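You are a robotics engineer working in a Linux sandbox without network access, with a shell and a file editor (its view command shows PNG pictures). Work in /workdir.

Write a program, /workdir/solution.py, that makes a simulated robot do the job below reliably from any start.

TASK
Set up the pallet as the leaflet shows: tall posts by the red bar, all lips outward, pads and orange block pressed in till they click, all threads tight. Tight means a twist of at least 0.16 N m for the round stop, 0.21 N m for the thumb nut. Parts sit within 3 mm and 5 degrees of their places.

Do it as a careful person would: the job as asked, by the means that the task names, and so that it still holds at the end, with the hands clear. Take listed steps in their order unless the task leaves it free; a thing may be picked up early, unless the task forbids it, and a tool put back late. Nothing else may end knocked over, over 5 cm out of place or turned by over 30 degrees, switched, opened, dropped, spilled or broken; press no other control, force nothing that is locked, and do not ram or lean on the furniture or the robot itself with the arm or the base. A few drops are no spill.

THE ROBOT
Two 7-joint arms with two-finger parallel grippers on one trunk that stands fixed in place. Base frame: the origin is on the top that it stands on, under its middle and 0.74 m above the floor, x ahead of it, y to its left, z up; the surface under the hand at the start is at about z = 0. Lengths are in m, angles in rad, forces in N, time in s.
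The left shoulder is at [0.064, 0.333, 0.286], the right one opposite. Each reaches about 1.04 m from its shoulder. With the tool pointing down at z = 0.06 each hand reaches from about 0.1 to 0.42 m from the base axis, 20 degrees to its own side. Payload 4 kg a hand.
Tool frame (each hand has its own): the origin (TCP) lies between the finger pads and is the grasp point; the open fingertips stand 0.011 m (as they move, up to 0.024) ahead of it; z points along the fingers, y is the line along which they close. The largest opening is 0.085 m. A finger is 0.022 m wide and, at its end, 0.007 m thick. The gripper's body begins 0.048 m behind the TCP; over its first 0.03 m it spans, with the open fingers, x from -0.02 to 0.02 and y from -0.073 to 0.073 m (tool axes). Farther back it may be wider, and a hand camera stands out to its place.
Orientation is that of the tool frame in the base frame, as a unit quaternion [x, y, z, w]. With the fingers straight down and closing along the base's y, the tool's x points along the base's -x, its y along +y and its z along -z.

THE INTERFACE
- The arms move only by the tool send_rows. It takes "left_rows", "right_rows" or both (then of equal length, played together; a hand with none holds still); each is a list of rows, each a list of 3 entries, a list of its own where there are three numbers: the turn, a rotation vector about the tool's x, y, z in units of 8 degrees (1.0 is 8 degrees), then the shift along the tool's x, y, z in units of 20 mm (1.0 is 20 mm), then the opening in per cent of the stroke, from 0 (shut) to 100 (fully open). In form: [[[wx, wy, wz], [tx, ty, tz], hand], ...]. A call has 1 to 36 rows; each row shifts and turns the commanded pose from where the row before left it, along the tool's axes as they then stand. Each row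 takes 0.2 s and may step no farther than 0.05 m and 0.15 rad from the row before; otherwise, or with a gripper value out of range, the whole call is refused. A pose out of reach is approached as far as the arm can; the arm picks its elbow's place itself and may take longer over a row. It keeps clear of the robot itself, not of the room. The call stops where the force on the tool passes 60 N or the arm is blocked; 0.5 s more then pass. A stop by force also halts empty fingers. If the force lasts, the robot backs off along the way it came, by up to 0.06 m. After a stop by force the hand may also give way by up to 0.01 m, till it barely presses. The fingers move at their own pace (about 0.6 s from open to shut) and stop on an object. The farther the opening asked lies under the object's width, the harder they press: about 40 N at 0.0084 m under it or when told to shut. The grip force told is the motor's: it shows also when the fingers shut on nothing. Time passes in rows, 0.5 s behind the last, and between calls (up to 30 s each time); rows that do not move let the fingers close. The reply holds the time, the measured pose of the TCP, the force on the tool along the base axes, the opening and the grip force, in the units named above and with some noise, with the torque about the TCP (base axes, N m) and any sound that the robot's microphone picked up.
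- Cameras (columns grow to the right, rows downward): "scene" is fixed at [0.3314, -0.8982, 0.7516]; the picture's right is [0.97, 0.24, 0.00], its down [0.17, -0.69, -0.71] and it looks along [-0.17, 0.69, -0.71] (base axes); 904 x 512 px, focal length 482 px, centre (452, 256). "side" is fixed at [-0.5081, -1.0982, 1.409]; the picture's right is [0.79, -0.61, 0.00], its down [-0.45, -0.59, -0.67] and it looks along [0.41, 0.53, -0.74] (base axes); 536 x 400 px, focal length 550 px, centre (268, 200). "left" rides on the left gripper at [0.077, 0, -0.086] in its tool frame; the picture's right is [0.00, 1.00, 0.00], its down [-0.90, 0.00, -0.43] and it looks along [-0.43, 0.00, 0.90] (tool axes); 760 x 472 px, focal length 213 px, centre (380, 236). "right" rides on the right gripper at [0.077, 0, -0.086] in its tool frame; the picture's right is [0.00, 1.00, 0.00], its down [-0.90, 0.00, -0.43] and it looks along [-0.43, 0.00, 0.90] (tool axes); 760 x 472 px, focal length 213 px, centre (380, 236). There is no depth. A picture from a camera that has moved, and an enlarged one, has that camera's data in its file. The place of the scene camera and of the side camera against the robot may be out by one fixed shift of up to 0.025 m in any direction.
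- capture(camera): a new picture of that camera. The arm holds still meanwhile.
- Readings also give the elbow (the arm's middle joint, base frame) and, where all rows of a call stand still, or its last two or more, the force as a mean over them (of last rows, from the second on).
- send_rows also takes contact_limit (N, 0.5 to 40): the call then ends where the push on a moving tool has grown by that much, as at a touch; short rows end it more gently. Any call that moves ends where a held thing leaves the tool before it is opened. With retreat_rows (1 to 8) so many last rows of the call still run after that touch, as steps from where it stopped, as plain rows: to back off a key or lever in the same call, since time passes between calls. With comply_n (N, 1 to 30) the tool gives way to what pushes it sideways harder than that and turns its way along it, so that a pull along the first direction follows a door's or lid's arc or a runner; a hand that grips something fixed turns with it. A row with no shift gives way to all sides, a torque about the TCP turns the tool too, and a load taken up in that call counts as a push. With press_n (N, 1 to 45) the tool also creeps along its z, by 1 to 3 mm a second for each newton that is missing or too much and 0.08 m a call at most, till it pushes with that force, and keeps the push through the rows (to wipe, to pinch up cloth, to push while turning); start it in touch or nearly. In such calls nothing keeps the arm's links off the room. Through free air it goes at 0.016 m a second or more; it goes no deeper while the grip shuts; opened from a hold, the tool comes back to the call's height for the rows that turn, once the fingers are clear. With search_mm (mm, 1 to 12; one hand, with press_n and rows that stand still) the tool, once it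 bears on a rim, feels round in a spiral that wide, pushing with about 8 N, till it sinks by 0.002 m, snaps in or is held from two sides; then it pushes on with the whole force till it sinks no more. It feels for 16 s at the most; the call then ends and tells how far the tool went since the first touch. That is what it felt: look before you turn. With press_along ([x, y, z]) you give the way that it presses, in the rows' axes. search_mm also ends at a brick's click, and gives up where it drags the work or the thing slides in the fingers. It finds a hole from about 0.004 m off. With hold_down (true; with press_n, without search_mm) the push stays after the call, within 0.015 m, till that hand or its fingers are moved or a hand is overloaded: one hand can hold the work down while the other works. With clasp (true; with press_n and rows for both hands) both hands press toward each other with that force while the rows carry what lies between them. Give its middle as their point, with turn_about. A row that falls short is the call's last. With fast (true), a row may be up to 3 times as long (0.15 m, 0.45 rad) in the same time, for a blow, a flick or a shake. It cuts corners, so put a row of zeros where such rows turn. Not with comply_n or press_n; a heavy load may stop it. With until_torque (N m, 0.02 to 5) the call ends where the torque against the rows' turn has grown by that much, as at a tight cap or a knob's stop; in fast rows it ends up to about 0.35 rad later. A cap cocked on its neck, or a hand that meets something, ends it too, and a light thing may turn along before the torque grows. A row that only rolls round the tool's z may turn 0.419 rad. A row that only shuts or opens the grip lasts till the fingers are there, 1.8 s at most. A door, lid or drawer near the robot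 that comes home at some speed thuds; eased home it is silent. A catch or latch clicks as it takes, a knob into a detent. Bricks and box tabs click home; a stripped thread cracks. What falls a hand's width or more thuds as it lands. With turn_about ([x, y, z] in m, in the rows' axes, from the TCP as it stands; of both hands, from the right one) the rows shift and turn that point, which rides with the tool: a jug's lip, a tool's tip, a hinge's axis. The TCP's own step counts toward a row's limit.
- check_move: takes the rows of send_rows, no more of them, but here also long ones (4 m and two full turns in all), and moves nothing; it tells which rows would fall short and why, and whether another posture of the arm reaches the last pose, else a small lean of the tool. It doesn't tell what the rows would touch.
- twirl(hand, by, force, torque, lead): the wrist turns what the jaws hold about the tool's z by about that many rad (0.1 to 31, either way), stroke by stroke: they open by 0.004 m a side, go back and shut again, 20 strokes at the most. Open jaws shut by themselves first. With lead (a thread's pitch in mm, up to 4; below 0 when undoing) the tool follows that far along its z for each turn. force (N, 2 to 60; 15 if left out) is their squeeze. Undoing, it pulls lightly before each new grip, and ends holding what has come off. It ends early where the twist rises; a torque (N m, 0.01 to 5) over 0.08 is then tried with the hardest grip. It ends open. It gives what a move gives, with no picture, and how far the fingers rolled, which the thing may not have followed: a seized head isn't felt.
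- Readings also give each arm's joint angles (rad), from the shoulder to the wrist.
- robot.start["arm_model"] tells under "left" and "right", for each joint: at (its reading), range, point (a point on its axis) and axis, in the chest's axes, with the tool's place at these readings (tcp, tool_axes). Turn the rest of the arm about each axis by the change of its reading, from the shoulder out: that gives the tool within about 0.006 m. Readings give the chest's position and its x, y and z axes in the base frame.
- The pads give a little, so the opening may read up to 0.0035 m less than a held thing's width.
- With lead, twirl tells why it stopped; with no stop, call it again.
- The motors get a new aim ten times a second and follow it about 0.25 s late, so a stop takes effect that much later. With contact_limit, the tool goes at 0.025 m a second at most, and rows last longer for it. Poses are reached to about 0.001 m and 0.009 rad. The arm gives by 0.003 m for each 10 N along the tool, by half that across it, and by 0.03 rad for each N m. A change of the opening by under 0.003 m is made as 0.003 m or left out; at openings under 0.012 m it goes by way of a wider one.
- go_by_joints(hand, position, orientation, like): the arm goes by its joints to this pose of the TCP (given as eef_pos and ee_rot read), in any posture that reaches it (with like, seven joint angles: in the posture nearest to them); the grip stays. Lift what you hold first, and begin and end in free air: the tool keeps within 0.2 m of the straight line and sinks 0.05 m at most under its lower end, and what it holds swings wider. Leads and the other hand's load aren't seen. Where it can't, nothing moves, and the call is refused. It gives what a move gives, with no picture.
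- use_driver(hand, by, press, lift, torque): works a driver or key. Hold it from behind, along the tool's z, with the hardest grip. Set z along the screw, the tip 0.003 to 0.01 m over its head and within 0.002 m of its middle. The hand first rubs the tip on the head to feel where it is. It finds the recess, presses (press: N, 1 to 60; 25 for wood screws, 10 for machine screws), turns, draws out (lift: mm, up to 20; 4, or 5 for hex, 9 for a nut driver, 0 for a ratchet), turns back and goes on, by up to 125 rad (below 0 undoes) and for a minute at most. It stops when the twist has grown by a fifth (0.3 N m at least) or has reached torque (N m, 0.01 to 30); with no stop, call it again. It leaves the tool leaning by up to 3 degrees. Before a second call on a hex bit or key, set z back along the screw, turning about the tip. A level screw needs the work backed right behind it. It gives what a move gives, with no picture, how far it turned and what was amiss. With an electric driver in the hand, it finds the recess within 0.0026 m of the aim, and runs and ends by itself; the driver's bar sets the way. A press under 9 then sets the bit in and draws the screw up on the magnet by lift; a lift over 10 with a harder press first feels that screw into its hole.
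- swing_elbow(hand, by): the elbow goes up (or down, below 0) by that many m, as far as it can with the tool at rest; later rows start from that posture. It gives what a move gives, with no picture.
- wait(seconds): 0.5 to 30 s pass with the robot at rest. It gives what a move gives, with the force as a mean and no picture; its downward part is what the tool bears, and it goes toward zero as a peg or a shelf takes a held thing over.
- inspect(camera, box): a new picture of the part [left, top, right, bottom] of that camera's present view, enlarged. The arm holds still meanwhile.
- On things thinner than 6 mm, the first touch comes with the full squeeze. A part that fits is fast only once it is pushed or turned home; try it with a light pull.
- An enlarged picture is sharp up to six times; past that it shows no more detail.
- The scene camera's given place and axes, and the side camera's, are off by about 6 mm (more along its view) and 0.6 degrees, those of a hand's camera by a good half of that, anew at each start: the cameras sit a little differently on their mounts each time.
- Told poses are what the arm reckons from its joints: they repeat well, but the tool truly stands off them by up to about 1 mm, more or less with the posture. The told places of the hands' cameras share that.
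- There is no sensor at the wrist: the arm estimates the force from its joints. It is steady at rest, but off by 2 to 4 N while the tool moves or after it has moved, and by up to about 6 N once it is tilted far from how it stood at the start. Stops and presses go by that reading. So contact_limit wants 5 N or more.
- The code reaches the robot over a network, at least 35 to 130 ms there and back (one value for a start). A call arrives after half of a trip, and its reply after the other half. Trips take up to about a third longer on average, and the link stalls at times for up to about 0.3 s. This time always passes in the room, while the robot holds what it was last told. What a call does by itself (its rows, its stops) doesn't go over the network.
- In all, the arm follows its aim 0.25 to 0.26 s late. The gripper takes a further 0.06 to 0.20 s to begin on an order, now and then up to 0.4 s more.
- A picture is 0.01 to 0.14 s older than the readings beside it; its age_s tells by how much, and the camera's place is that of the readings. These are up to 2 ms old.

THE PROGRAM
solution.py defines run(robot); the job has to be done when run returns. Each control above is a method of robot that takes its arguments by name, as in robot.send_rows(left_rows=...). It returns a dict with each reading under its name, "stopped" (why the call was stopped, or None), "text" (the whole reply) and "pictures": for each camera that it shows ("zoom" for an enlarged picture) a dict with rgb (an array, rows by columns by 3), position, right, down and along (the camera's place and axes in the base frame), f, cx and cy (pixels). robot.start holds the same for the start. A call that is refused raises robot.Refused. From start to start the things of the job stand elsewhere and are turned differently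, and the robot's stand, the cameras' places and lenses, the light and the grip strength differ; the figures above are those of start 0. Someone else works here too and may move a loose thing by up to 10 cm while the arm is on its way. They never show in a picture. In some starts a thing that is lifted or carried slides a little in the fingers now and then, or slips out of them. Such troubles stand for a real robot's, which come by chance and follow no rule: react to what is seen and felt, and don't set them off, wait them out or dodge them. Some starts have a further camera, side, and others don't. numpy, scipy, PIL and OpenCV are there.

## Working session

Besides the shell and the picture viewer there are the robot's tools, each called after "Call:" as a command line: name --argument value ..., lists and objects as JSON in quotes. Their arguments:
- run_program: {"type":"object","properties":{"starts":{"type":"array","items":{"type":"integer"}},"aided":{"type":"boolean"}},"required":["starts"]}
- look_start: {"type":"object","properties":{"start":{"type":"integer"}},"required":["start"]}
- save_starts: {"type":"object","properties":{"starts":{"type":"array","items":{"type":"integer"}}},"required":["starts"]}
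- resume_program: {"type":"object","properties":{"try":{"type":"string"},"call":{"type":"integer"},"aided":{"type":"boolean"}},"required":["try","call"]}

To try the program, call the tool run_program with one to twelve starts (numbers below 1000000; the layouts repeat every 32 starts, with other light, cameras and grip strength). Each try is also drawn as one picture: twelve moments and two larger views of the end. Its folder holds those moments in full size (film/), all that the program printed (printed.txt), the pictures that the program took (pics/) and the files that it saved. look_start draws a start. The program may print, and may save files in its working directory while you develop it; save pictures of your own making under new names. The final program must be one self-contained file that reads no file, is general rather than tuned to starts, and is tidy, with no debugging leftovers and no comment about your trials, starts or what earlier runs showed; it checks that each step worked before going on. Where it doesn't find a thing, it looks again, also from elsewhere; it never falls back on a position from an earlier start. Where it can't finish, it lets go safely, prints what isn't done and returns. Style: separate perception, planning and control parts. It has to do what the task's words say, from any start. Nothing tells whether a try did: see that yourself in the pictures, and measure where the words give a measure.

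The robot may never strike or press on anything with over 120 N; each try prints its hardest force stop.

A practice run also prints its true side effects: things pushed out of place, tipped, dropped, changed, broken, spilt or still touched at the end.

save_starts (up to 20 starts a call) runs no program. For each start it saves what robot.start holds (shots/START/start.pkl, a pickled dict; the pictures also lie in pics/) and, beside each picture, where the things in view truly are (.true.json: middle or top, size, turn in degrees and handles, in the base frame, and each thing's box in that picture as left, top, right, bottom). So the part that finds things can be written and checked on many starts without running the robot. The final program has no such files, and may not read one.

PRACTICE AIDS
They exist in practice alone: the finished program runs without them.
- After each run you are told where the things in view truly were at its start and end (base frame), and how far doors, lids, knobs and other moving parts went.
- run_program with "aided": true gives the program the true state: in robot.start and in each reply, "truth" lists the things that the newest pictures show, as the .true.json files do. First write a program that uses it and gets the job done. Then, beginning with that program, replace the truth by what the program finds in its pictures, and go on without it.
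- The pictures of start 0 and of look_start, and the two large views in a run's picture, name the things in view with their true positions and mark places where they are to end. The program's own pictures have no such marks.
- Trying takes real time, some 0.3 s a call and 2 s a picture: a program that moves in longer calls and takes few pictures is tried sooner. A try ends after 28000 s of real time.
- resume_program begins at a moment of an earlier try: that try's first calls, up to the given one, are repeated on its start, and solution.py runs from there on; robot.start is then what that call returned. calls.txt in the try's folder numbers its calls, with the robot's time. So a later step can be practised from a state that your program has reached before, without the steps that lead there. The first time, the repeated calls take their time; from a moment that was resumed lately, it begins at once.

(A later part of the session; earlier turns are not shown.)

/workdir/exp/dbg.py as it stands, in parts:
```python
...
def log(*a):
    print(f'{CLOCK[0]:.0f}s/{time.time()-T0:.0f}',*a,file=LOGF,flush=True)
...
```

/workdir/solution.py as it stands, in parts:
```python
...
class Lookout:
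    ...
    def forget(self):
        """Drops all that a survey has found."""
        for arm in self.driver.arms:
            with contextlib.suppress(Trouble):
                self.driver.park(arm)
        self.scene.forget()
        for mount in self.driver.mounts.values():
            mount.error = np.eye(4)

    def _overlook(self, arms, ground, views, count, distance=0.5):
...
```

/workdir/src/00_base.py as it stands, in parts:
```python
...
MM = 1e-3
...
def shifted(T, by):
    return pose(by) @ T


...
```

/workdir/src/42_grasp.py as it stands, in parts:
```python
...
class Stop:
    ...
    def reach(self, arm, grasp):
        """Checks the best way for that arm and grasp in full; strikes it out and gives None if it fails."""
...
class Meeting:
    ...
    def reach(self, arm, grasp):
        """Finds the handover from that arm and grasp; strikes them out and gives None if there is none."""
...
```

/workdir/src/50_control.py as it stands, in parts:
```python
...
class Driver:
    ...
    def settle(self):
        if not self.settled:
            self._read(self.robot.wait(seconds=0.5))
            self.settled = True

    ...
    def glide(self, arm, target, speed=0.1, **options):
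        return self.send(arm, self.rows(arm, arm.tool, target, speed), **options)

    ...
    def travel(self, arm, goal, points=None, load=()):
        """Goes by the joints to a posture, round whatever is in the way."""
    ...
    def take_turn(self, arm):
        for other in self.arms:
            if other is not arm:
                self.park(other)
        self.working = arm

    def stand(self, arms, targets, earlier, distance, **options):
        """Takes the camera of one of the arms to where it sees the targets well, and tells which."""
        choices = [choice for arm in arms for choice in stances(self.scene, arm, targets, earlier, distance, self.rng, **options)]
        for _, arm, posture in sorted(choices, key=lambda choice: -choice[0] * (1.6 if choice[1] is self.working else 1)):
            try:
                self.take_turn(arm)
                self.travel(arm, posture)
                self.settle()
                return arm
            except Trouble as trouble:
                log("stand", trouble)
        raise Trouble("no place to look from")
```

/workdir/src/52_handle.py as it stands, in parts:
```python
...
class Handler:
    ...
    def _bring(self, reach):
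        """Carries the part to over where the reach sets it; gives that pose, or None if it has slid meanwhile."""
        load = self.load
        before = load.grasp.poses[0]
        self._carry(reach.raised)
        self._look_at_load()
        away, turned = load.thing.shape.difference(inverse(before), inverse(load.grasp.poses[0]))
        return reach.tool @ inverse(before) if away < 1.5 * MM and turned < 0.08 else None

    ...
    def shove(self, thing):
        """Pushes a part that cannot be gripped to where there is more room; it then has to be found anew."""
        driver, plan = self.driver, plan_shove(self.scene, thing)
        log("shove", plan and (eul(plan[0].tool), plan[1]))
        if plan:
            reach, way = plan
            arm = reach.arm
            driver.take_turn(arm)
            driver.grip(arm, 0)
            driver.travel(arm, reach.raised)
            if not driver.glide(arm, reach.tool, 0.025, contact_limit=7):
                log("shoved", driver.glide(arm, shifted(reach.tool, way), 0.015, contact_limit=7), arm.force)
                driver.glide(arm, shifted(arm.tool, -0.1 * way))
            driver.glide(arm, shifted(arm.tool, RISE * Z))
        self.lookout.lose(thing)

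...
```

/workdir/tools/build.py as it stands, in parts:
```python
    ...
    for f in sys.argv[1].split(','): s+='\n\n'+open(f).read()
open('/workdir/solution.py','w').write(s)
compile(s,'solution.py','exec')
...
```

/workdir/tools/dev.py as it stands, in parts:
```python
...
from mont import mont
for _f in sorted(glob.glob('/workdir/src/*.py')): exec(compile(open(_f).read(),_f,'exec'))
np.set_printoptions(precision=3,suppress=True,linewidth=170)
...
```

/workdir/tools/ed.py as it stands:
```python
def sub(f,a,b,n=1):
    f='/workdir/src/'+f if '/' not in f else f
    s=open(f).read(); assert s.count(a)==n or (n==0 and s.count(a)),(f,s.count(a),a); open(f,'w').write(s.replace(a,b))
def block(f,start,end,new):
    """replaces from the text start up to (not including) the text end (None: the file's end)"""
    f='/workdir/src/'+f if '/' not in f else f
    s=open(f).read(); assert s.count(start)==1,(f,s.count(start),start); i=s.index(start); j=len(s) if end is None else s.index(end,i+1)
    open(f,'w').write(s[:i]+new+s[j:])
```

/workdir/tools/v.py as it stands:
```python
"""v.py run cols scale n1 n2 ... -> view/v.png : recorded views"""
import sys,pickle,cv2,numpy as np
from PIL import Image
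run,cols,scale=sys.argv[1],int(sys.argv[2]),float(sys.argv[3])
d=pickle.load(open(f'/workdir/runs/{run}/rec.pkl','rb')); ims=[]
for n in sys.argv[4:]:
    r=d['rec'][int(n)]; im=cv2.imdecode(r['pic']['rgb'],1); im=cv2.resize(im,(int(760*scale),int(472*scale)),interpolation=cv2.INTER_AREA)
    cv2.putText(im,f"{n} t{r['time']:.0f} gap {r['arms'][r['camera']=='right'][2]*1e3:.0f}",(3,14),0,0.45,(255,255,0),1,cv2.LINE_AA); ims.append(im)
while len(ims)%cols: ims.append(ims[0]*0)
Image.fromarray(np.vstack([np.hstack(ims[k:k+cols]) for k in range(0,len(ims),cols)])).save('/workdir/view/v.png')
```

```bash
cd /workdir && python3 tools/lg.py '031_start2' 1700 1765 -a | cut -c1-170 | grep -v "there?"; python3 tools/lg.py '031_start2' 2040 2230 -a | cut -c1-170 | grep -v "there?" | head -60; export PYTHONPATH=$PYTHONPATH:tools OMP_NUM_THREADS=1; python3 tools/v.py 031_start2 3 0.66 208 209 210
```

```text
## 031_start2
1700 gripped short post 34.1 [-0.15 -1.82 -0.02] 30.4
1704 in hand 0.93 201 [-0.4 1.1 0.1 0.6 -10. 0.8] 34.1
1710 in hand 0.87 202 [0.7 -0.9 -0. -4.5 14.5 -0.5] 34.1
1713 stopped stopped in row 6 (left hand): the force on the tool changed by as much as was asked; the commanded pose now lies on the row's line, as far along as the tool 
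1714 put [-1.2 -0. -0.9 0.5 2. 3.7] [-0.02 0.37 0.64]
1719 confirm short post 0.85 204 [-0.5 1.1 0.6 -3.7 0.4 12.5]
1719 plan left Stop cost 0.4 grasp [0. 0. 35.4][180. 0. -90.] 0.1 pick 0.3
1728 confirm short post 0.94 206 [0. -0.9 -0.1 5.6 1.4 -2.]
1731 descent None [-0.1 -0.2 0.4 4.1 1.8 -5.1] [-1.1 -1.2 1.4]
1734 gripped short post 34.1 [-0.43 -1.03 0.31] 30.6
1737 in hand 0.88 207 [0.1 -0.5 0.1 -2.8 -3.2 -0.] 34.1
1745 firm 0.76 0.7 slid 0.72 [-0.4 0.4 0.1]
1745 in hand 0.76 208 [-0.7 0.4 -0. 3. 1.6 1.9] 34.1
1745 locate deck 0.87 209 [-0.1 -0.1 0.8 0.7 -1.1 0.]
1748 firm 0.36 0.1 slid 0.4 [6.3 1.2 1.4]
1748 in hand 0.36 210 [-0.1 0.1 -0. 2.9 0.7 -5.] 34.7
1759 dumped at [411.6 59.3 64.5][-179.9 -0.1 -179.9]
1762 TROUBLE short post the short post is not where it was
## 031_start2
2044 found short post 0.94 [138.8 219.4 17.][178.2 -90. 0.] [249, 250, 251]
2044 plan right [-27.7 158.7 17.][180. -90. 0.] cost 12.8 grasp [9.9 0. 15.][0. -90. 0.] 1.2 pick 0.2
2054 confirm short post 0.88 253 [-0.2 0.1 0.3 1.9 0.5 1.2]
2057 descent None [-0.5 -0.2 0.6 6.7 -2.7 0.8] [-1.1 0. 0.6]
2060 gripped short post 38.1 [-0.98 0.09 -0.34] 30.8
2063 in hand 0.92 254 [-0.1 0.6 0. -3.2 -4.8 -5.4] 38.1
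2072 firm 0.7 0.6 slid 0.89 [-0.3 0. -2.3]
2072 in hand 0.89 255 [-0.3 -0. 2.3 -1.3 16.7 2.3] 38.1
2074 in hand 0.89 256 [0.1 0.1 0. -0.1 0.9 2.] 38.1
2077 put [-0.5 -0.1 0.3 2.6 3.3 2.2] [-0.9 -0.2 -0.6]
2082 confirm short post 0.93 258 [-0.2 0.2 0.3 7.4 -3.9 -3.8]
2082 plan right Stop cost 7.3 grasp [22.4 0. 45.9][180. 30. 0.] 2.3 pick 3.2
2102 confirm short post 0.92 260 [-0.1 -0.1 -0.7 1.3 1.3 -0.1]
2105 descent None [0. 0.2 0.2 0.2 0.7 -1.2] [-1.6 -0.5 -1.4]
2108 gripped short post 38.1 [-2.04 -0.11 -1.] 30.4
2112 in hand 0.87 261 [0. -0.3 0.1 -0.8 -2.1 4.8] 38.1
2122 firm 0.93 1.8 slid 0.65 [0.1 -1.5 0.8]
2122 in hand 0.93 262 [-1.8 -0.1 -0.2 2.9 4.2 2.6] 38.1
2129 in hand 0.84 263 [0.8 1.6 0. -2.5 -0.2 0.6] 38.1
2136 in hand 0.93 264 [-0.8 -1.5 -0.1 3.7 2.3 -1.8] 38.1
2143 in hand 0.83 265 [0.4 1.6 -0. -1.3 -0.9 3.4] 38.1
2152 in hand 0.93 266 [0.1 -1.6 -0. -2.3 -2.5 -5.7] 38.1
2164 firm 0.56 2.9 slid 0.8 [0.8 -3. -2.1]
2164 in hand 0.8 267 [3.3 1.6 0.5 -5.1 93.8 -8.4] 38.1
2164 TROUBLE short post the short post cannot be set down as it is held
2164 refused right [1.17 0.48 0.07 2.12 -1.03 0.62 -1.01] [0.97 0.96 0. 1.48 -0.74 1.43 2.57] [108. 101.6 122.5][-179.7 30. -45.] [117.5 118.1 107.1][-178.7 -54.5 179.1]
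2184 hop right dq 0.81 dp 1.0 [-0.4 0.2 -0.8 -0. 0.6 -0.2 -0.5] None
2184 off the way False
2185 firm 0.89 1.3 slid 0.9 [-0.8 -1.7 1.4]
2185 in hand 0.89 268 [1.4 -1.6 0. 9.8 8.6 -3.9] 38.1
2191 in hand 0.88 269 [0.4 -0.1 0.1 4.2 -0.2 4.5] 38.1
2194 put [0.7 -0.7 0.1 -1.8 -0.6 3.9] [-1.7 -1.6 -2.7]
2198 confirm short post 0.91 271 [-0.1 0.1 0. 4.8 -2. 1.4]
2198 plan right [411.5 59.5 12.][0. 0. -90.] cost 8.7 grasp [9.9 0. 36.2][180. 45. 0.] 1.1 pick 1.1
2204 confirm short post 0.93 273 [0. 0.1 -0.1 -0.3 0.1 -1.4]
2207 descent None [-0.4 0. 0. 0.6 1.8 -2.1] [0.4 -1. -1.3]
2210 gripped short post 38.1 [-1.27 -0.34 -1.24] 31.2
2214 in hand 0.83 274 [0.3 -0.7 -0.1 8.6 6.4 28.8] 38.1
```

View /workdir/view/v.png

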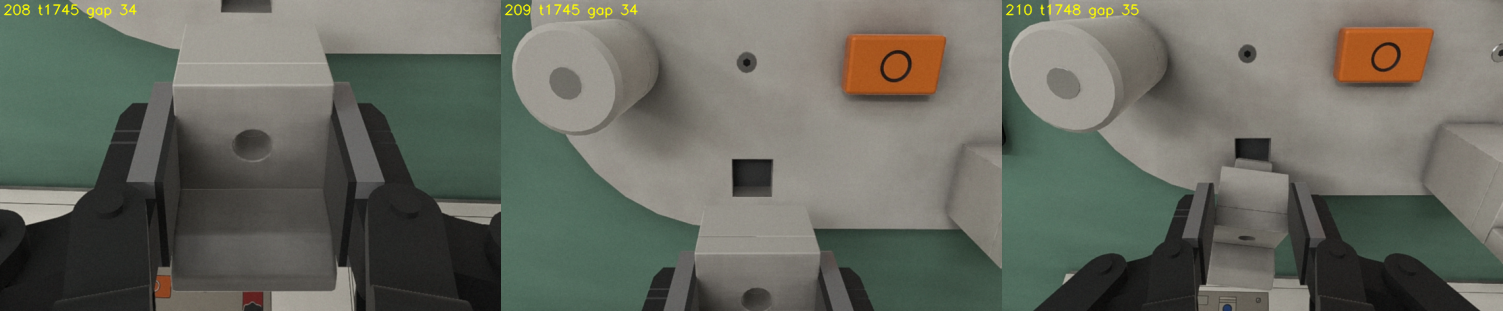

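```bash
cd /workdir && export PYTHONPATH=$PYTHONPATH:tools OMP_NUM_THREADS=1 && python3 - <<'E'
from ed import *
sub('52_handle.py','away < 1.5 * MM and turned < 0.08 else None','away < 2.2 * MM and turned < 0.08 else None')
sub('52_handle.py','''                log("shoved", driver.glide(arm, shifted(reach.tool, way), 0.015, contact_limit=7), arm.force)
''','''                driver.glide(arm, shifted(reach.tool, way), 0.015, contact_limit=7)
''')
E
cat src/20_kin.py; sed -n 1,94p src/30_view.py; sed -n 1,52p src/33_find.py; sed -n 95,140p src/33_find.py; cat src/41_stance.py
```

```text
# =============================================================================
# The robot's body
# =============================================================================

class Kinematics:
    """Forward and inverse kinematics of one arm, on stacks of postures."""

    def __init__(self, model, chest):
        self.limits = np.array(model["range"])
        points, axes = np.array(model["point"]) + chest, unit(model["axis"])
        self._set(points, axes, pose(np.array(model["tcp"]) + chest, self._square(model["tool_axes"])))
        links = self.links(-np.array([model["at"]]))[0]
        self._set(np.einsum("kij,kj->ki", links[:, :3, :3], points) + links[:, :3, 3],
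                  np.einsum("kij,kj->ki", links[:, :3, :3], axes), links[6] @ self.tool)
        self.shoulder = np.array([*self.points[0, :2], self.points[1, 2]])
        self.upper = self.points[3, 2] - self.points[1, 2]
        self.fore = self.points[5, 2] - self.points[3, 2]
        self.hand = self.tool[2, 3] - self.points[5, 2]

    @staticmethod
    def _square(tool_axes):
        return frame(tool_axes[2], tool_axes[1])

    def _set(self, points, axes, tool):
        self.points, self.axes, self.tool = points, axes, tool
        self.cross = np.cross(axes[:, None], -np.eye(3))

    def links(self, q):
        """How each of the seven links is moved from the upright zero posture."""
        s, c = np.sin(q)[..., None, None], np.cos(q)[..., None, None]
        R = np.eye(3) + s * self.cross + (1 - c) * (self.cross @ self.cross)
        T = pose(self.points - (R @ self.points[..., None])[..., 0], R)
        for k in range(1, 7):
            T[:, k] = T[:, k - 1] @ T[:, k]
        return T

    def forward(self, q):
        return self.links(q)[:, 6] @ self.tool

    def joints(self, q):
        """The places of the joints and the pose of the tool."""
        T = self.links(q)
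        return (T[..., :3, :3] @ self.points[..., None])[..., 0] + T[..., :3, 3], T[:, 6] @ self.tool

    def follow(self, q, target, rounds=5):
        """The postures nearest to q that put the tool at target, and which of them do."""
        q = q.copy()
        for k in range(rounds + 1):
            T = self.links(q)
            tool = T[:, 6] @ self.tool
            error = np.concatenate([target[:, :3, 3] - tool[:, :3, 3],
                                    0.5 * np.cross(tool[:, :3, :3], target[:, :3, :3], axis=1).sum(2)], 1)
            if k == rounds:
                break
            axes = (T[..., :3, :3] @ self.axes[..., None])[..., 0]
            points = (T[..., :3, :3] @ self.points[..., None])[..., 0] + T[..., :3, 3]
            J = np.concatenate([np.cross(axes, tool[:, None, :3, 3] - points), axes], 2)
            step = (J @ np.linalg.solve(np.swapaxes(J, 1, 2) @ J + 1e-5 * np.eye(6), error[..., None]))[..., 0]
            q += step / np.maximum(1, np.abs(step).max(1, keepdims=True) / 0.4)
        return q, (self.play(q) > 0.04) & (np.abs(error).max(1) < 5e-4) & (angle_between(tool, target) < 0.1)

    def play(self, q):
        """How far the postures keep from the joints' ends, and from a straight elbow."""
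        return np.minimum(np.minimum(q - self.limits[:, 0], self.limits[:, 1] - q).min(1), q[:, 3] - 0.15)

    def guess(self, target, swivel):
        """Postures for tool poses, good to a centimetre; swivel swings the elbow away from its highest place."""
        wrist = target[:, :3, 3] - self.hand * target[:, :3, 2] - self.shoulder
        span = np.linalg.norm(wrist, axis=1, keepdims=True)
        line = wrist / span
        along = (self.upper ** 2 - self.fore ** 2 + span ** 2) / (2 * span)
        side = unit(np.cross(Z, line))
        out = np.cos(swivel) * np.cross(line, side) + np.sin(swivel) * side
        elbow = along * line + np.sqrt(np.maximum(self.upper ** 2 - along ** 2, 1e-4)) * out
        q = np.zeros((len(target), 7))
        back = np.tile(np.eye(3), (len(target), 1, 1))
        for k, way in ((0, unit(elbow)), (2, unit(wrist - elbow)), (4, target[:, :3, 2])):
            way = (back @ way[..., None])[..., 0]
            lean = np.cross(self.axes[k + 1], Z)
            q[:, k] = np.arctan2(np.cross(lean, way) @ self.axes[k], way @ lean)
            q[:, k + 1] = np.arccos(np.clip(way[:, 2], -1, 1))
            back = rot(-q[:, k + 1, None] * self.axes[k + 1]) @ rot(-q[:, k, None] * self.axes[k]) @ back
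        roll = (back @ target[:, :3, :1])[..., 0]
        q[:, 6] = np.arctan2(np.cross(self.tool[:3, 0], roll) @ self.axes[6], roll @ self.tool[:3, 0])
        leans_back = np.abs(q[:, 2]) > np.pi / 2
        q[leans_back, :3] = (q[leans_back, :3] * (1, -1, 1) + (0, np.pi, 0)) % (2 * np.pi) - np.pi
        return q


# =============================================================================
# Perception
# =============================================================================

class View:
    """One picture with its camera. mount is the shared correction of the camera's told pose."""

    def __init__(self, picture, mount, screens=Solids()):
        self.rgb, self.mount, self.screens = picture["rgb"], mount, screens
        self.told = pose(picture["position"], frame(picture["along"], picture["down"]))
        self.f, self.centre = picture["f"], np.array([picture["cx"], picture["cy"]]) - 0.5
        self.size = np.array(self.rgb.shape[1::-1])

    @property
    def pose(self):
        return self.told @ self.mount.error

    @property
    def eye(self):
        return self.pose[:3, 3]

    def project(self, points):
        local = (points - self.eye) @ self.pose[:3, :3]
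        return self.centre + self.f * local[..., :2] / np.maximum(local[..., 2:], 1e-3), local[..., 2]

    def rays(self, pixels):
        flat = (np.asarray(pixels, float) - self.centre) / self.f
        return unit(np.concatenate([flat, np.ones(flat.shape[:-1] + (1,))], -1)) @ self.pose[:3, :3].T

    def at_height(self, pixels, z):
        rays = self.rays(pixels)
        return self.eye + rays * (z - self.eye[2]) / np.minimum(rays[..., 2:], -1e-3)

    def inside(self, pixels, border=2):
        return ((pixels > border) & (pixels < self.size - 1 - border)).all(-1)

    def sees(self, points, border=2):
        pixels, depth = self.project(points)
        return self.inside(pixels, border) & (depth > 0.02) & ~self.screens.hide(points, self.eye)

    @staticmethod
    def sample(image, pixels):
        flat = np.clip(pixels, -9, 9999).astype(np.float32).reshape(-1, 2)
        padded = np.resize(flat, (len(flat) // 1024 + 1, 1024, 2))
        values = cv2.remap(image, padded, None, cv2.INTER_LINEAR, borderMode=cv2.BORDER_REPLICATE)
        return values.reshape((-1,) + image.shape[2:])[:len(flat)].reshape(pixels.shape[:-1] + image.shape[2:])

    @functools.lru_cache(maxsize=8)
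    def blurred(self, sigma):
        return cv2.GaussianBlur(self.rgb.astype(np.float32), (0, 0), sigma)

    @functools.lru_cache(maxsize=2)
    def tint(self):
        """Greenness, warmth and brightness of each pixel against those of the bench."""
        r, g, b = np.moveaxis(np.log(self.blurred(1) + 4), -1, 0)
        tint = np.stack([g - (r + b) / 2, r - b, (r + g + b) / 3], -1)
        coarse = tint[::4, ::4]
        green = coarse[(coarse[..., 0] > 0.16) & (np.abs(coarse[..., 1]) < 0.4) & (coarse[..., 2] > 3.6)]
        if len(green) > 0.12 * coarse[..., 0].size:
            self.mount.bench = np.median(green, 0)
        return tint - self.mount.bench.astype(np.float32)

    def shade(self, colour, pixels):
        """How much the pixels are of that colour, from 0 to 1."""
        return self.sample(self.mask(colour), pixels) / np.float32(255)

    @functools.lru_cache(maxsize=100)
    def mask(self, colour):
        return (255 * self._likeness(colour)).astype(np.uint8)

    def _likeness(self, colour):
        green, warm, light = np.moveaxis(self.tint(), -1, 0)
        if colour == "bench":
            return ramp(green, -0.13, -0.07) * ramp(np.abs(warm), 0.25, 0.15)
        if colour == "blue":
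            return np.maximum(ramp(warm, -0.3, -0.6), 0.45 * ramp(warm, -0.1, -0.19) * ramp(green, -0.15, -0.21))
        hue = (green + 0.19) / np.maximum(warm - 0.2, 0.1)
        if colour in ("red", "orange"):
            return ramp(warm, 0.45, 0.8) * (ramp(hue, -0.15, -0.3) if colour == "red" else ramp(hue, -0.3, -0.15))
        if colour == "black":
            dark = np.maximum(ramp(green, -0.03, -0.09) * ramp(light, -0.2, -0.45) * ramp(warm, 0.02, 0.09),
                              ramp(light, -1.05, -1.3) * ramp(warm, -0.15, -0.03))
            brass = ramp(warm, 0.45, 0.7) * ramp(hue, 0.15, 0.25)
            return np.maximum(dark * ramp(warm, 0.6, 0.45), brass)
        grey = ramp(green, -0.05, -0.12) * ramp(green, -0.36, -0.28) * ramp(warm, 0.5, 0.36)
        if colour == "cream":
            return grey * ramp(warm, 0.06, 0.12) * ramp(light, -1.1, -0.7)
        return grey * ramp(warm, 0.11, 0.05) * ramp(warm, -0.3, -0.18) * ramp(light, 0.35, 0.15)

    def cover(self, solids):
        """The pixels that the solids take up."""
        image = np.zeros(self.rgb.shape[:2], np.uint8)


def outlined(view, plain, beyond, depth):
    """What the edges on a plain surface enclose, with the pixels beyond it that are known to belong."""
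    scale = min(depth / view.f / (0.6 * MM), 1)
    light, plain, beyond = (cv2.resize(image.astype(np.float32), None, fx=scale, fy=scale, interpolation=cv2.INTER_AREA)
                            for image in (np.log(view.blurred(1).mean(2) + 20), plain, beyond))
    bend = np.abs(cv2.Laplacian(cv2.GaussianBlur(light, (0, 0), 0.9), -1, ksize=3)) * (plain > 0.9)
    sharp = bend > max(5 * np.median(bend[plain >= min(plain.max(), 0.5)]), 0.03)
    empty = (cv2.blur(sharp.astype(np.float32), (5, 5)) < 0.25) & (beyond < 0.5)
    radius = 0.025 * scale * view.f / depth
    near = cv2.distanceTransform(empty.astype(np.uint8), cv2.DIST_L2, 3) < radius
    filled = cv2.distanceTransform(near.astype(np.uint8), cv2.DIST_L2, 3) > radius
    return cv2.resize(filled.astype(np.uint8), view.size.tolist()) > 0


def unexplained(view, colour, scene):
    """How much each pixel speaks for an unknown thing of that colour, from 0 to 1.

    Before a known thing of that colour it cannot tell, but on the deck's plain top edges give a part away.
    """
    share, alike = view.mask(colour) / np.float32(255), view.cover(scene.coloured(colour).grown(3 * MM))
    trust = np.where(alike, np.float32(0.45), np.float32(1))
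    for deck in scene.of_kind("deck") if colour == DECK.colour else ():
        marks = DECK_MARKS.moved(deck.pose) + scene.bulk(deck).near(deck.middle, 0.3) + view.screens
        plain = view.cover(DECK_FACE.moved(deck.pose)) & ~view.cover(marks.grown(3 * MM))
        if plain.any():
            beyond = share * ~alike * ~view.cover(view.screens.grown(5 * MM))
            trust = np.where(plain, outlined(view, plain, beyond, np.linalg.norm(deck.middle - view.eye)), trust)
    return share * trust


def colour_shares(colours, points, views, scene, anywhere=False):
    """In what share of the views that show a point before the bench it has each colour, and how many do."""
    totals, count = np.zeros((len(colours), len(points)), np.float32), np.zeros(len(points), np.float32)
    screens = (BINS.moved(scene.bench) + joined(thing.bulk for thing in scene.of_kind("leaflet"))).grown(8 * MM)
    top = box((*0.015 - BENCH, -MM), (*BENCH - 0.015, 0), 1).moved(scene.bench)
    for view in views:
        pixels, depth = view.project(points)
        seen = np.flatnonzero(view.inside(pixels) & (depth > 0.02))
        columns, rows = np.round(pixels[seen]).astype(int).T
        clear = ((view.cover(top) | anywhere) & ~view.cover(screens + view.screens.grown(4 * MM)))[rows, columns]
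        count[seen[clear]] += 1
        for total, colour in zip(totals, colours):
            total[seen[clear]] += unexplained(view, colour, scene)[rows[clear], columns[clear]]
    return totals / np.maximum(count, 1), count


def sweep(shape, z, levels, views, scene):
    """Finds a large level thing by laying its sections at some heights over the bench, turned every way."""
    cell, reach = 0.01, int(shape.radius / 0.01) + 4
    grid = ground_grid(-BENCH, BENCH, cell)

def find_spots(kinds, ground, views, scene, spare):
    """The largest lumps of those parts' colours over the ground that no known thing accounts for."""
    colours = [SHAPES[kind].colour for kind in kinds]
    sizes = {SHAPES[kind].colour: SHAPES[kind].radius for kind in sorted(kinds, key=lambda kind: -SHAPES[kind].radius)}
    floors = np.where(scene.deck.solids.distance(ground + 0.02 * Z) < 0.01, DECK_TOP, FLOORS[-2])
    for body in [thing.solids[:1] for thing in scene.things if thing.base]:
        over = body.distance(ground + body.poses[0, 2, 3] * Z) < 5 * MM
        floors[over] = np.maximum(floors[over], body.poses[0, 2, 3] + body.extents[0, 2])
    levels = np.maximum(floors - DECK_TOP, 0)[:, None] + np.arange(0.005, 0.08, 0.008)
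    points = (ground[:, None] + levels[..., None] * Z).reshape(-1, 3)
    shares, seen = colour_shares(list(sizes), points, views, scene)
    heights = (levels - floors[:, None]).ravel()
    spots = []
    for (colour, size), share in zip(sizes.items(), shares):
        weights = ramp(share * seen / (seen + 1), 0.45, 0.65) * (heights < 0.002 + 1.3 * size)
        inner = np.flatnonzero(weights)
        inner = inner[(scene.bulk() + scene.trunk).distance(points[inner]) > (8 if colour == "cream" else 2) * MM]
        near = cKDTree(points[inner]).query_ball_point(points[inner], size + 3 * MM)
        left = weights[inner]
        for _ in range(colours.count(colour) + spare if len(inner) else 0):
            lump = max(near, key=lambda members: left[members].sum())
            if left[lump].sum() < 0.4 * (size / 0.01) ** 2:
                break
            spots.append(Spot(colour, np.average(points[inner[lump]], 0, left[lump])))
            left = left * (np.linalg.norm((points[inner] - spots[-1].place)[:, :2], axis=1) > size + 8 * MM)
    return spots


@functools.cache
def all_ways_up(shape):
    """Orientations that cover every way in which a shape can lie."""
    ups = unit([up for up in itertools.product((0, 1, -1), repeat=3) if any(up)])
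    kept = np.zeros((0, 4, 4))
    for up in sorted(ups, key=np.count_nonzero):
        for T in turn(Z, circle(20)) @ pose(axes=frame(up, np.eye(3)[np.abs(up).argmin()]).T):
            if not (angle_between((T @ shape.twins(48))[:, None], kept) < 0.2).any():
                kept = np.concatenate([kept, T[None]])
    return kept[:, :3, :3]


def at_rest(thing, views, scene):
    """Sets a part exactly level if it lies flat on the bench or on a tray."""
    shape, T = thing.shape, thing.pose
    up = T[2, :3] * (np.abs(T[2, :3]) > 0.7)
    if not shape.folds and abs(T[2, 2]) < 0.7:


def stances(scene, arm, targets, earlier, distance, rng, variety=0.0, without=()):
    """Postures, with their worth, from which the hand's camera adds most to what earlier views show of the targets."""
    def sharpness(eye):
        return np.minimum(1.15 * distance / np.linalg.norm(targets - eye, axis=1), 1) ** 2

    screens = scene.screens(*without)
    known = [(view, view.sees(targets) * ~screens.hide(targets, view.eye) * sharpness(view.eye)) for view in earlier]
    need = np.prod([1 - 0.7 * seen for _, seen in known] + [np.ones(len(targets))], 0) + 1e-6
    count = 1500
    aims = targets[rng.choice(len(targets), count, p=need / need.sum())]
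    lean = rng.uniform(0, 0.9, (count, 1)) * unit(rng.normal(size=(count, 3)) * (1, 1, 0))
    axes = rot(lean) @ rot(rng.uniform(-np.pi, np.pi, (count, 1)) * Z) @ np.diag([-1., 1, -1])
    tools = pose(aims - axes @ (CAMERA[:3, 3] + distance * unit((-0.25, 0, 1))), axes)
    space = scene.space(arm, parked=True)
    tools = tools[(np.abs(apply(inverse(scene.bench), tools[:, :3, 3])[:, :2]) < BENCH + 0.03).all(1)]
    tools = tools[space.hand_room(tools, hand_skin(85, 0.02)) > 0.025]
    postures, costs = space.postures(tools, swivels=SWIVELS[:3])
    costs += 0.25 * np.abs(postures - arm.q).max(1)
    screens += scene.trunk + joined(other.parked().links() for other in scene.arms if other is not arm)
    own_hand, rated = hand(arm.gap)[:-3], []
    for k in np.flatnonzero(costs < 2.2)[:200]:
        camera = tools[k] @ CAMERA
        eye, local = camera[:3, 3], apply(inverse(camera), targets)
        gain = (np.abs(local[:, :2]) < local[:, 2:] * (1.6, 1.0)).all(1) * sharpness(eye)
        gain *= ~(screens + own_hand.moved(tools[k]) + replace(arm, q=postures[k]).links()[:2]).hide(targets, eye)
        for view, seen in known:
            apart = np.linalg.norm(unit(targets - eye) - unit(targets - view.eye), axis=1)
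            gain *= 1 - seen * (0.5 + 0.4 * ramp(apart, 0.7, 0))
            gain *= 1 - variety * ramp(angle_between(camera, view.pose), 2, 0)
        rated.append((gain.sum() * np.exp(-0.3 * costs[k]), k))
    return [(worth, arm, postures[k]) for worth, k in sorted(rated, reverse=True)[:5] if worth > 0]
```

```bash
cd /workdir && export PYTHONPATH=$PYTHONPATH:tools OMP_NUM_THREADS=1 && python3 - <<'E'
from ed import *
sub('50_control.py','''            try:
                self.take_turn(arm)
                self.travel(arm, posture)
                self.settle()
                return arm
            except Trouble as trouble:
                log("stand", trouble)
''','''            with contextlib.suppress(Trouble):
                self.take_turn(arm)
                self.travel(arm, posture)
                self.settle()
                return arm
''')
E
cat > tools/final.py <<'E'
"""final.py [out] : src/*.py without the log calls"""
import sys,glob,ast,re
s=''.join(open(f).read() for f in sorted(glob.glob('/workdir/src/*.py')))
L=s.splitlines(True); kill=set()
for n in ast.walk(ast.parse(s)):
    if isinstance(n,ast.Expr) and isinstance(n.value,ast.Call) and getattr(n.value.func,'id','')=='log':
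        kill|=set(range(n.lineno-1,n.end_lineno))
        for c in ast.walk(n.value):
            if isinstance(c,ast.Attribute) and c.attr in('glide','send','press','grip','travel','picture','aim'): raise SystemExit(f'side effect in log, line {n.lineno}')
s=''.join(l for k,l in enumerate(L) if k not in kill); L=s.splitlines(True)
for n in ast.walk(ast.parse(s)):
    if isinstance(n,ast.ExceptHandler) and n.name and not any(isinstance(c,ast.Name) and c.id==n.name for b in n.body for c in ast.walk(b)):
        L[n.lineno-1]=L[n.lineno-1].replace(' as '+n.name,'')
s=''.join(L); tree=ast.parse(s)
out=sys.argv[1] if len(sys.argv)>1 else '/workdir/solution.py'
open(out,'w').write(s); print(len(L),'lines')
words=re.findall(r'[A-Za-z_]\w*',s)
from collections import Counter
C=Counter(words)
names=set()
for n in ast.walk(tree):
    if isinstance(n,(ast.FunctionDef,ast.ClassDef)): names.add(n.name)
    if isinstance(n,ast.Name) and isinstance(n.ctx,ast.Store): names.add(n.id)
    if isinstance(n,ast.Attribute) and isinstance(n.ctx,ast.Store): names.add(n.attr)
    if isinstance(n,ast.alias): names.add(n.asname or n.name)
print('used once:',[n for n in names if C[n]==1])
for f in ast.walk(tree):
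    if isinstance(f,ast.FunctionDef):
        st={c.id for c in ast.walk(f) if isinstance(c,ast.Name) and isinstance(c.ctx,ast.Store)}|{a.arg for a in f.args.args}
        ld={c.id for c in ast.walk(f) if isinstance(c,ast.Name) and isinstance(c.ctx,ast.Load)}
        if st-ld-{'_','self'}: print('unused in',f.name,st-ld-{'_','self'})
print('debug words:',[w for w in ('log','eul','LAST','number') if re.search(r'(?<![\w.])'+w+r'\b',s)])
print('long lines:',sum(len(l)>121 for l in L))
E
python3 tools/final.py /tmp/final.py; awk 'length>120 {print FILENAME":"FNR": "$0}' src/*.py | grep -v " log(" | sed 's/^src\///'
```

```text
2608 lines
used once: ['__len__', 'at_height', '__add__', 'run']
unused in distances {'values'}
unused in _calibrate {'views'}
debug words: []
long lines: 40
00_base.py:127:             close = self[((self.poses[:, :3, 3] + self.extents > low) & (self.poses[:, :3, 3] - self.extents < high)).all(1)]
00_base.py:206:             xy = at + sign * (np.array([length, width]) / 2 - corner) + corner * np.array([np.cos(angle), np.sin(angle)])
11_parts.py:10:     studs = rod((-128, 28, 0), (-128, 28, 32), 3) + rod((-128, -28, 0), (-128, -28, 32), 3) + rod((112, 0, 0), (112, 0, 16), 4)
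11_parts.py:67:     return Shape("cream", card + box((-210, -96, -2), (210, 96, 2)), edges, 6, unseen=box((-130, -5, 0), (130, 75, 160)))
11_parts.py:72: BENCH_TOP = Shape("bench", box((-425, -650, -30), (425, 650, 0)), [loft(*[rectangle(850, 1300, z) for z in (-30, 0)])], 12)
21_body.py:37:     points = [parts[[0, 1, 5, 6]].skin(spacing), (parts[[2, 3, 4, 7, 8, 9]] + (PALM + WRIST).grown(3 * MM)).skin(2.2 * spacing)]
30_view.py:219:         stiffness = np.concatenate([slack, MOUNT_SLACK] + [spread * min(1, 3 * doubt / reach) ** 3] * len(views)) ** -2.0
30_view.py:221:             moved = [twist_between(start, pivot), twist_between(np.eye(4), mount.error if mount else np.eye(4)), *nudges]
33_find.py:77:     return max((Thing(kind, shape, *fit(shape, start, views, (20, 12, 8, 5, 3), LEVEL, others=scene.screens(), doubt=2 * MM))
33_find.py:168:             play, reaches = min(0.006 + 0.35 * shape.radius, 0.022), np.array([4, 3, 1.8, 1.1]) * min(shape.radius / 0.02, 1.2)
33_find.py:193:     shown, total = np.sum([agreement(thing.shape, thing.pose, view, scene.screens(thing), 2.5 * MM) for view in views], 0)
33_find.py:229:     face = apply(tool, ground_grid((-0.01, fingertip(gap) - 0.035), (0.0101, fingertip(gap)), 2 * MM).reshape(-1, 3)[:, [0, 2, 1]])
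40_space.py:43:         return np.where((play > 0.05) & (room > 0.012), 1.5 * ramp(play, 0.3, 0) ** 2 + 2 * ramp(room, 0.05, 0.01), np.inf)
42_grasp.py:57:         body, wider = (np.unique(np.round(points * (1, 0, 1), 1), axis=0) for points in (skin, skin[np.abs(skin[:, 1]) > width / 2 + 1]))
42_grasp.py:87:              - np.linalg.norm(ground - thing.middle, axis=1) - 3 * ramp(apply(inverse(scene.bench), ground)[:, 0], 0.1, 0.3))
42_grasp.py:121:             arms = np.array([space.postures(tools[where], False, SWIVELS[:3] if rough else SWIVELS)[1] for space in spaces])
42_grasp.py:125:                 total[where] = (own + np.where(room > 1.2 * MM, 2 * ramp(room, 6 * MM, MM) ** 2, np.inf) + 0.4 * lift / MM
42_grasp.py:126:                                 + 0.8 * lean[where] + fussy * (lean[where] / 0.8) ** 2 + 1.5 * ramp(lean[where], 0.8, 1.05))
42_grasp.py:242:             alike = ramp(angle_between(self.start.tools, tool), 1.0, 0.2) * (np.linalg.norm(tool[:3, 3] - thing.middle) < 0.06)
42_grasp.py:246:         return Stop(self.spaces, self.thing.shape, self.seat, grasps, fussy=self.kind.fussy, rise=RISE + self.kind.entry * MM / 2)
42_grasp.py:330:     tools = pose(np.array(free_places(scene, thing, 5))[:, None] + DUMP_HEIGHT * Z, rot(circle(8)[:, None] * Z) @ DOWN).reshape(-1, 4, 4)
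42_grasp.py:334:     costs += np.arange(len(tools)) / 16 + np.where(space.hand_room(low, hand_skin(85, 0.01), floor=False) > 0.01, 0, np.inf)
42_grasp.py:341:     poses = [pose((KINDS[thing.kind].top + offset * X) * MM) @ turn(Y, lean) @ turn(Z, angle) @ pose(fingertip(0) * Z, DOWN)
42_grasp.py:352:     for aside, height in itertools.product(np.linspace(low[1], high[1], 9)[1:-1], np.arange(low[2], high[2] - 3 * MM, 3 * MM)):
42_grasp.py:388:     way_in = apply(shifted(seat, np.array([0, 0.015, 0.03])[:, None] * Z), SHAPES[kind].solids.skin(5 * MM)).reshape(-1, 3)
50_control.py:21:         self.arms = [Arm(side, Kinematics(start["arm_model"][side], np.array(start["chest position"]))) for side in SIDES]
50_control.py:45:         return View(picture, self.mounts[camera], screens[screens.distances(np.array([picture["position"]]))[:, 0] > 0.008])
50_control.py:73:         return [(Rotation.from_matrix(step[:3, :3]).as_rotvec() / np.radians(8)).tolist(), (step[:3, 3] / 0.02).tolist(),
50_control.py:100:         stopped = self.send(arm, [self.row(arm)] * rows, press_n=force, press_along=(-arm.tool[2, :3]).tolist(), **options)
50_control.py:171:         choices = [choice for arm in arms for choice in stances(self.scene, arm, targets, earlier, distance, self.rng, **options)]
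50_control.py:172:         for _, arm, posture in sorted(choices, key=lambda choice: -choice[0] * (1.6 if choice[1] is self.working else 1)):
51_survey.py:48:                 thing = max((find_large(kind, views, self.scene) for kind in kinds), key=lambda t: t.score * t.shape.radius)
51_survey.py:69:             deck.pose, score = fit(DECK, deck.pose, close, (9, 6, 4, 3, 2, 1.2, 0.8, 0.6), (0.02, 0.02, 0.7 * MM, 0.001, 0.001, 0.5),
51_survey.py:109:                 if (len(spot.views) < 5 and np.linalg.norm(spot.place - eye) < 0.42 and screens.hide(around, eye).mean() < 0.35
51_survey.py:121:             if thing.score > least and thing.kind in scene.missing() and scene.bulk().distance(thing.middle[None])[0] > 0:
51_survey.py:159:         missed = [other for other in scene.things if other.kind in KINDS and not other.base and gone(other, whole, scene)]
51_survey.py:178:         again, better = best_of(track(deck, view, scene, STANDING, reach=2, start=shifted(T, by)) for by in ring(2 * MM, 0, 6))
52_handle.py:120:             self.driver.travel(load.arm, posture, np.concatenate([hand_skin(int(load.grasp.widths[0]), 0.012), part]), [load.thing])
53_job.py:4: DECK_STEPS = [("block", (-8, 0, 0), 0), ("bar", (-128, 0, 10), 0), ("nut", (-128, 28, 20), 0), ("nut", (-128, -28, 20), 0),
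53_job.py:74:         return [thing for thing, (away, turned) in offsets.items() if away < (KINDS[kind].sunk + 4) * MM and turned < 0.15]
```

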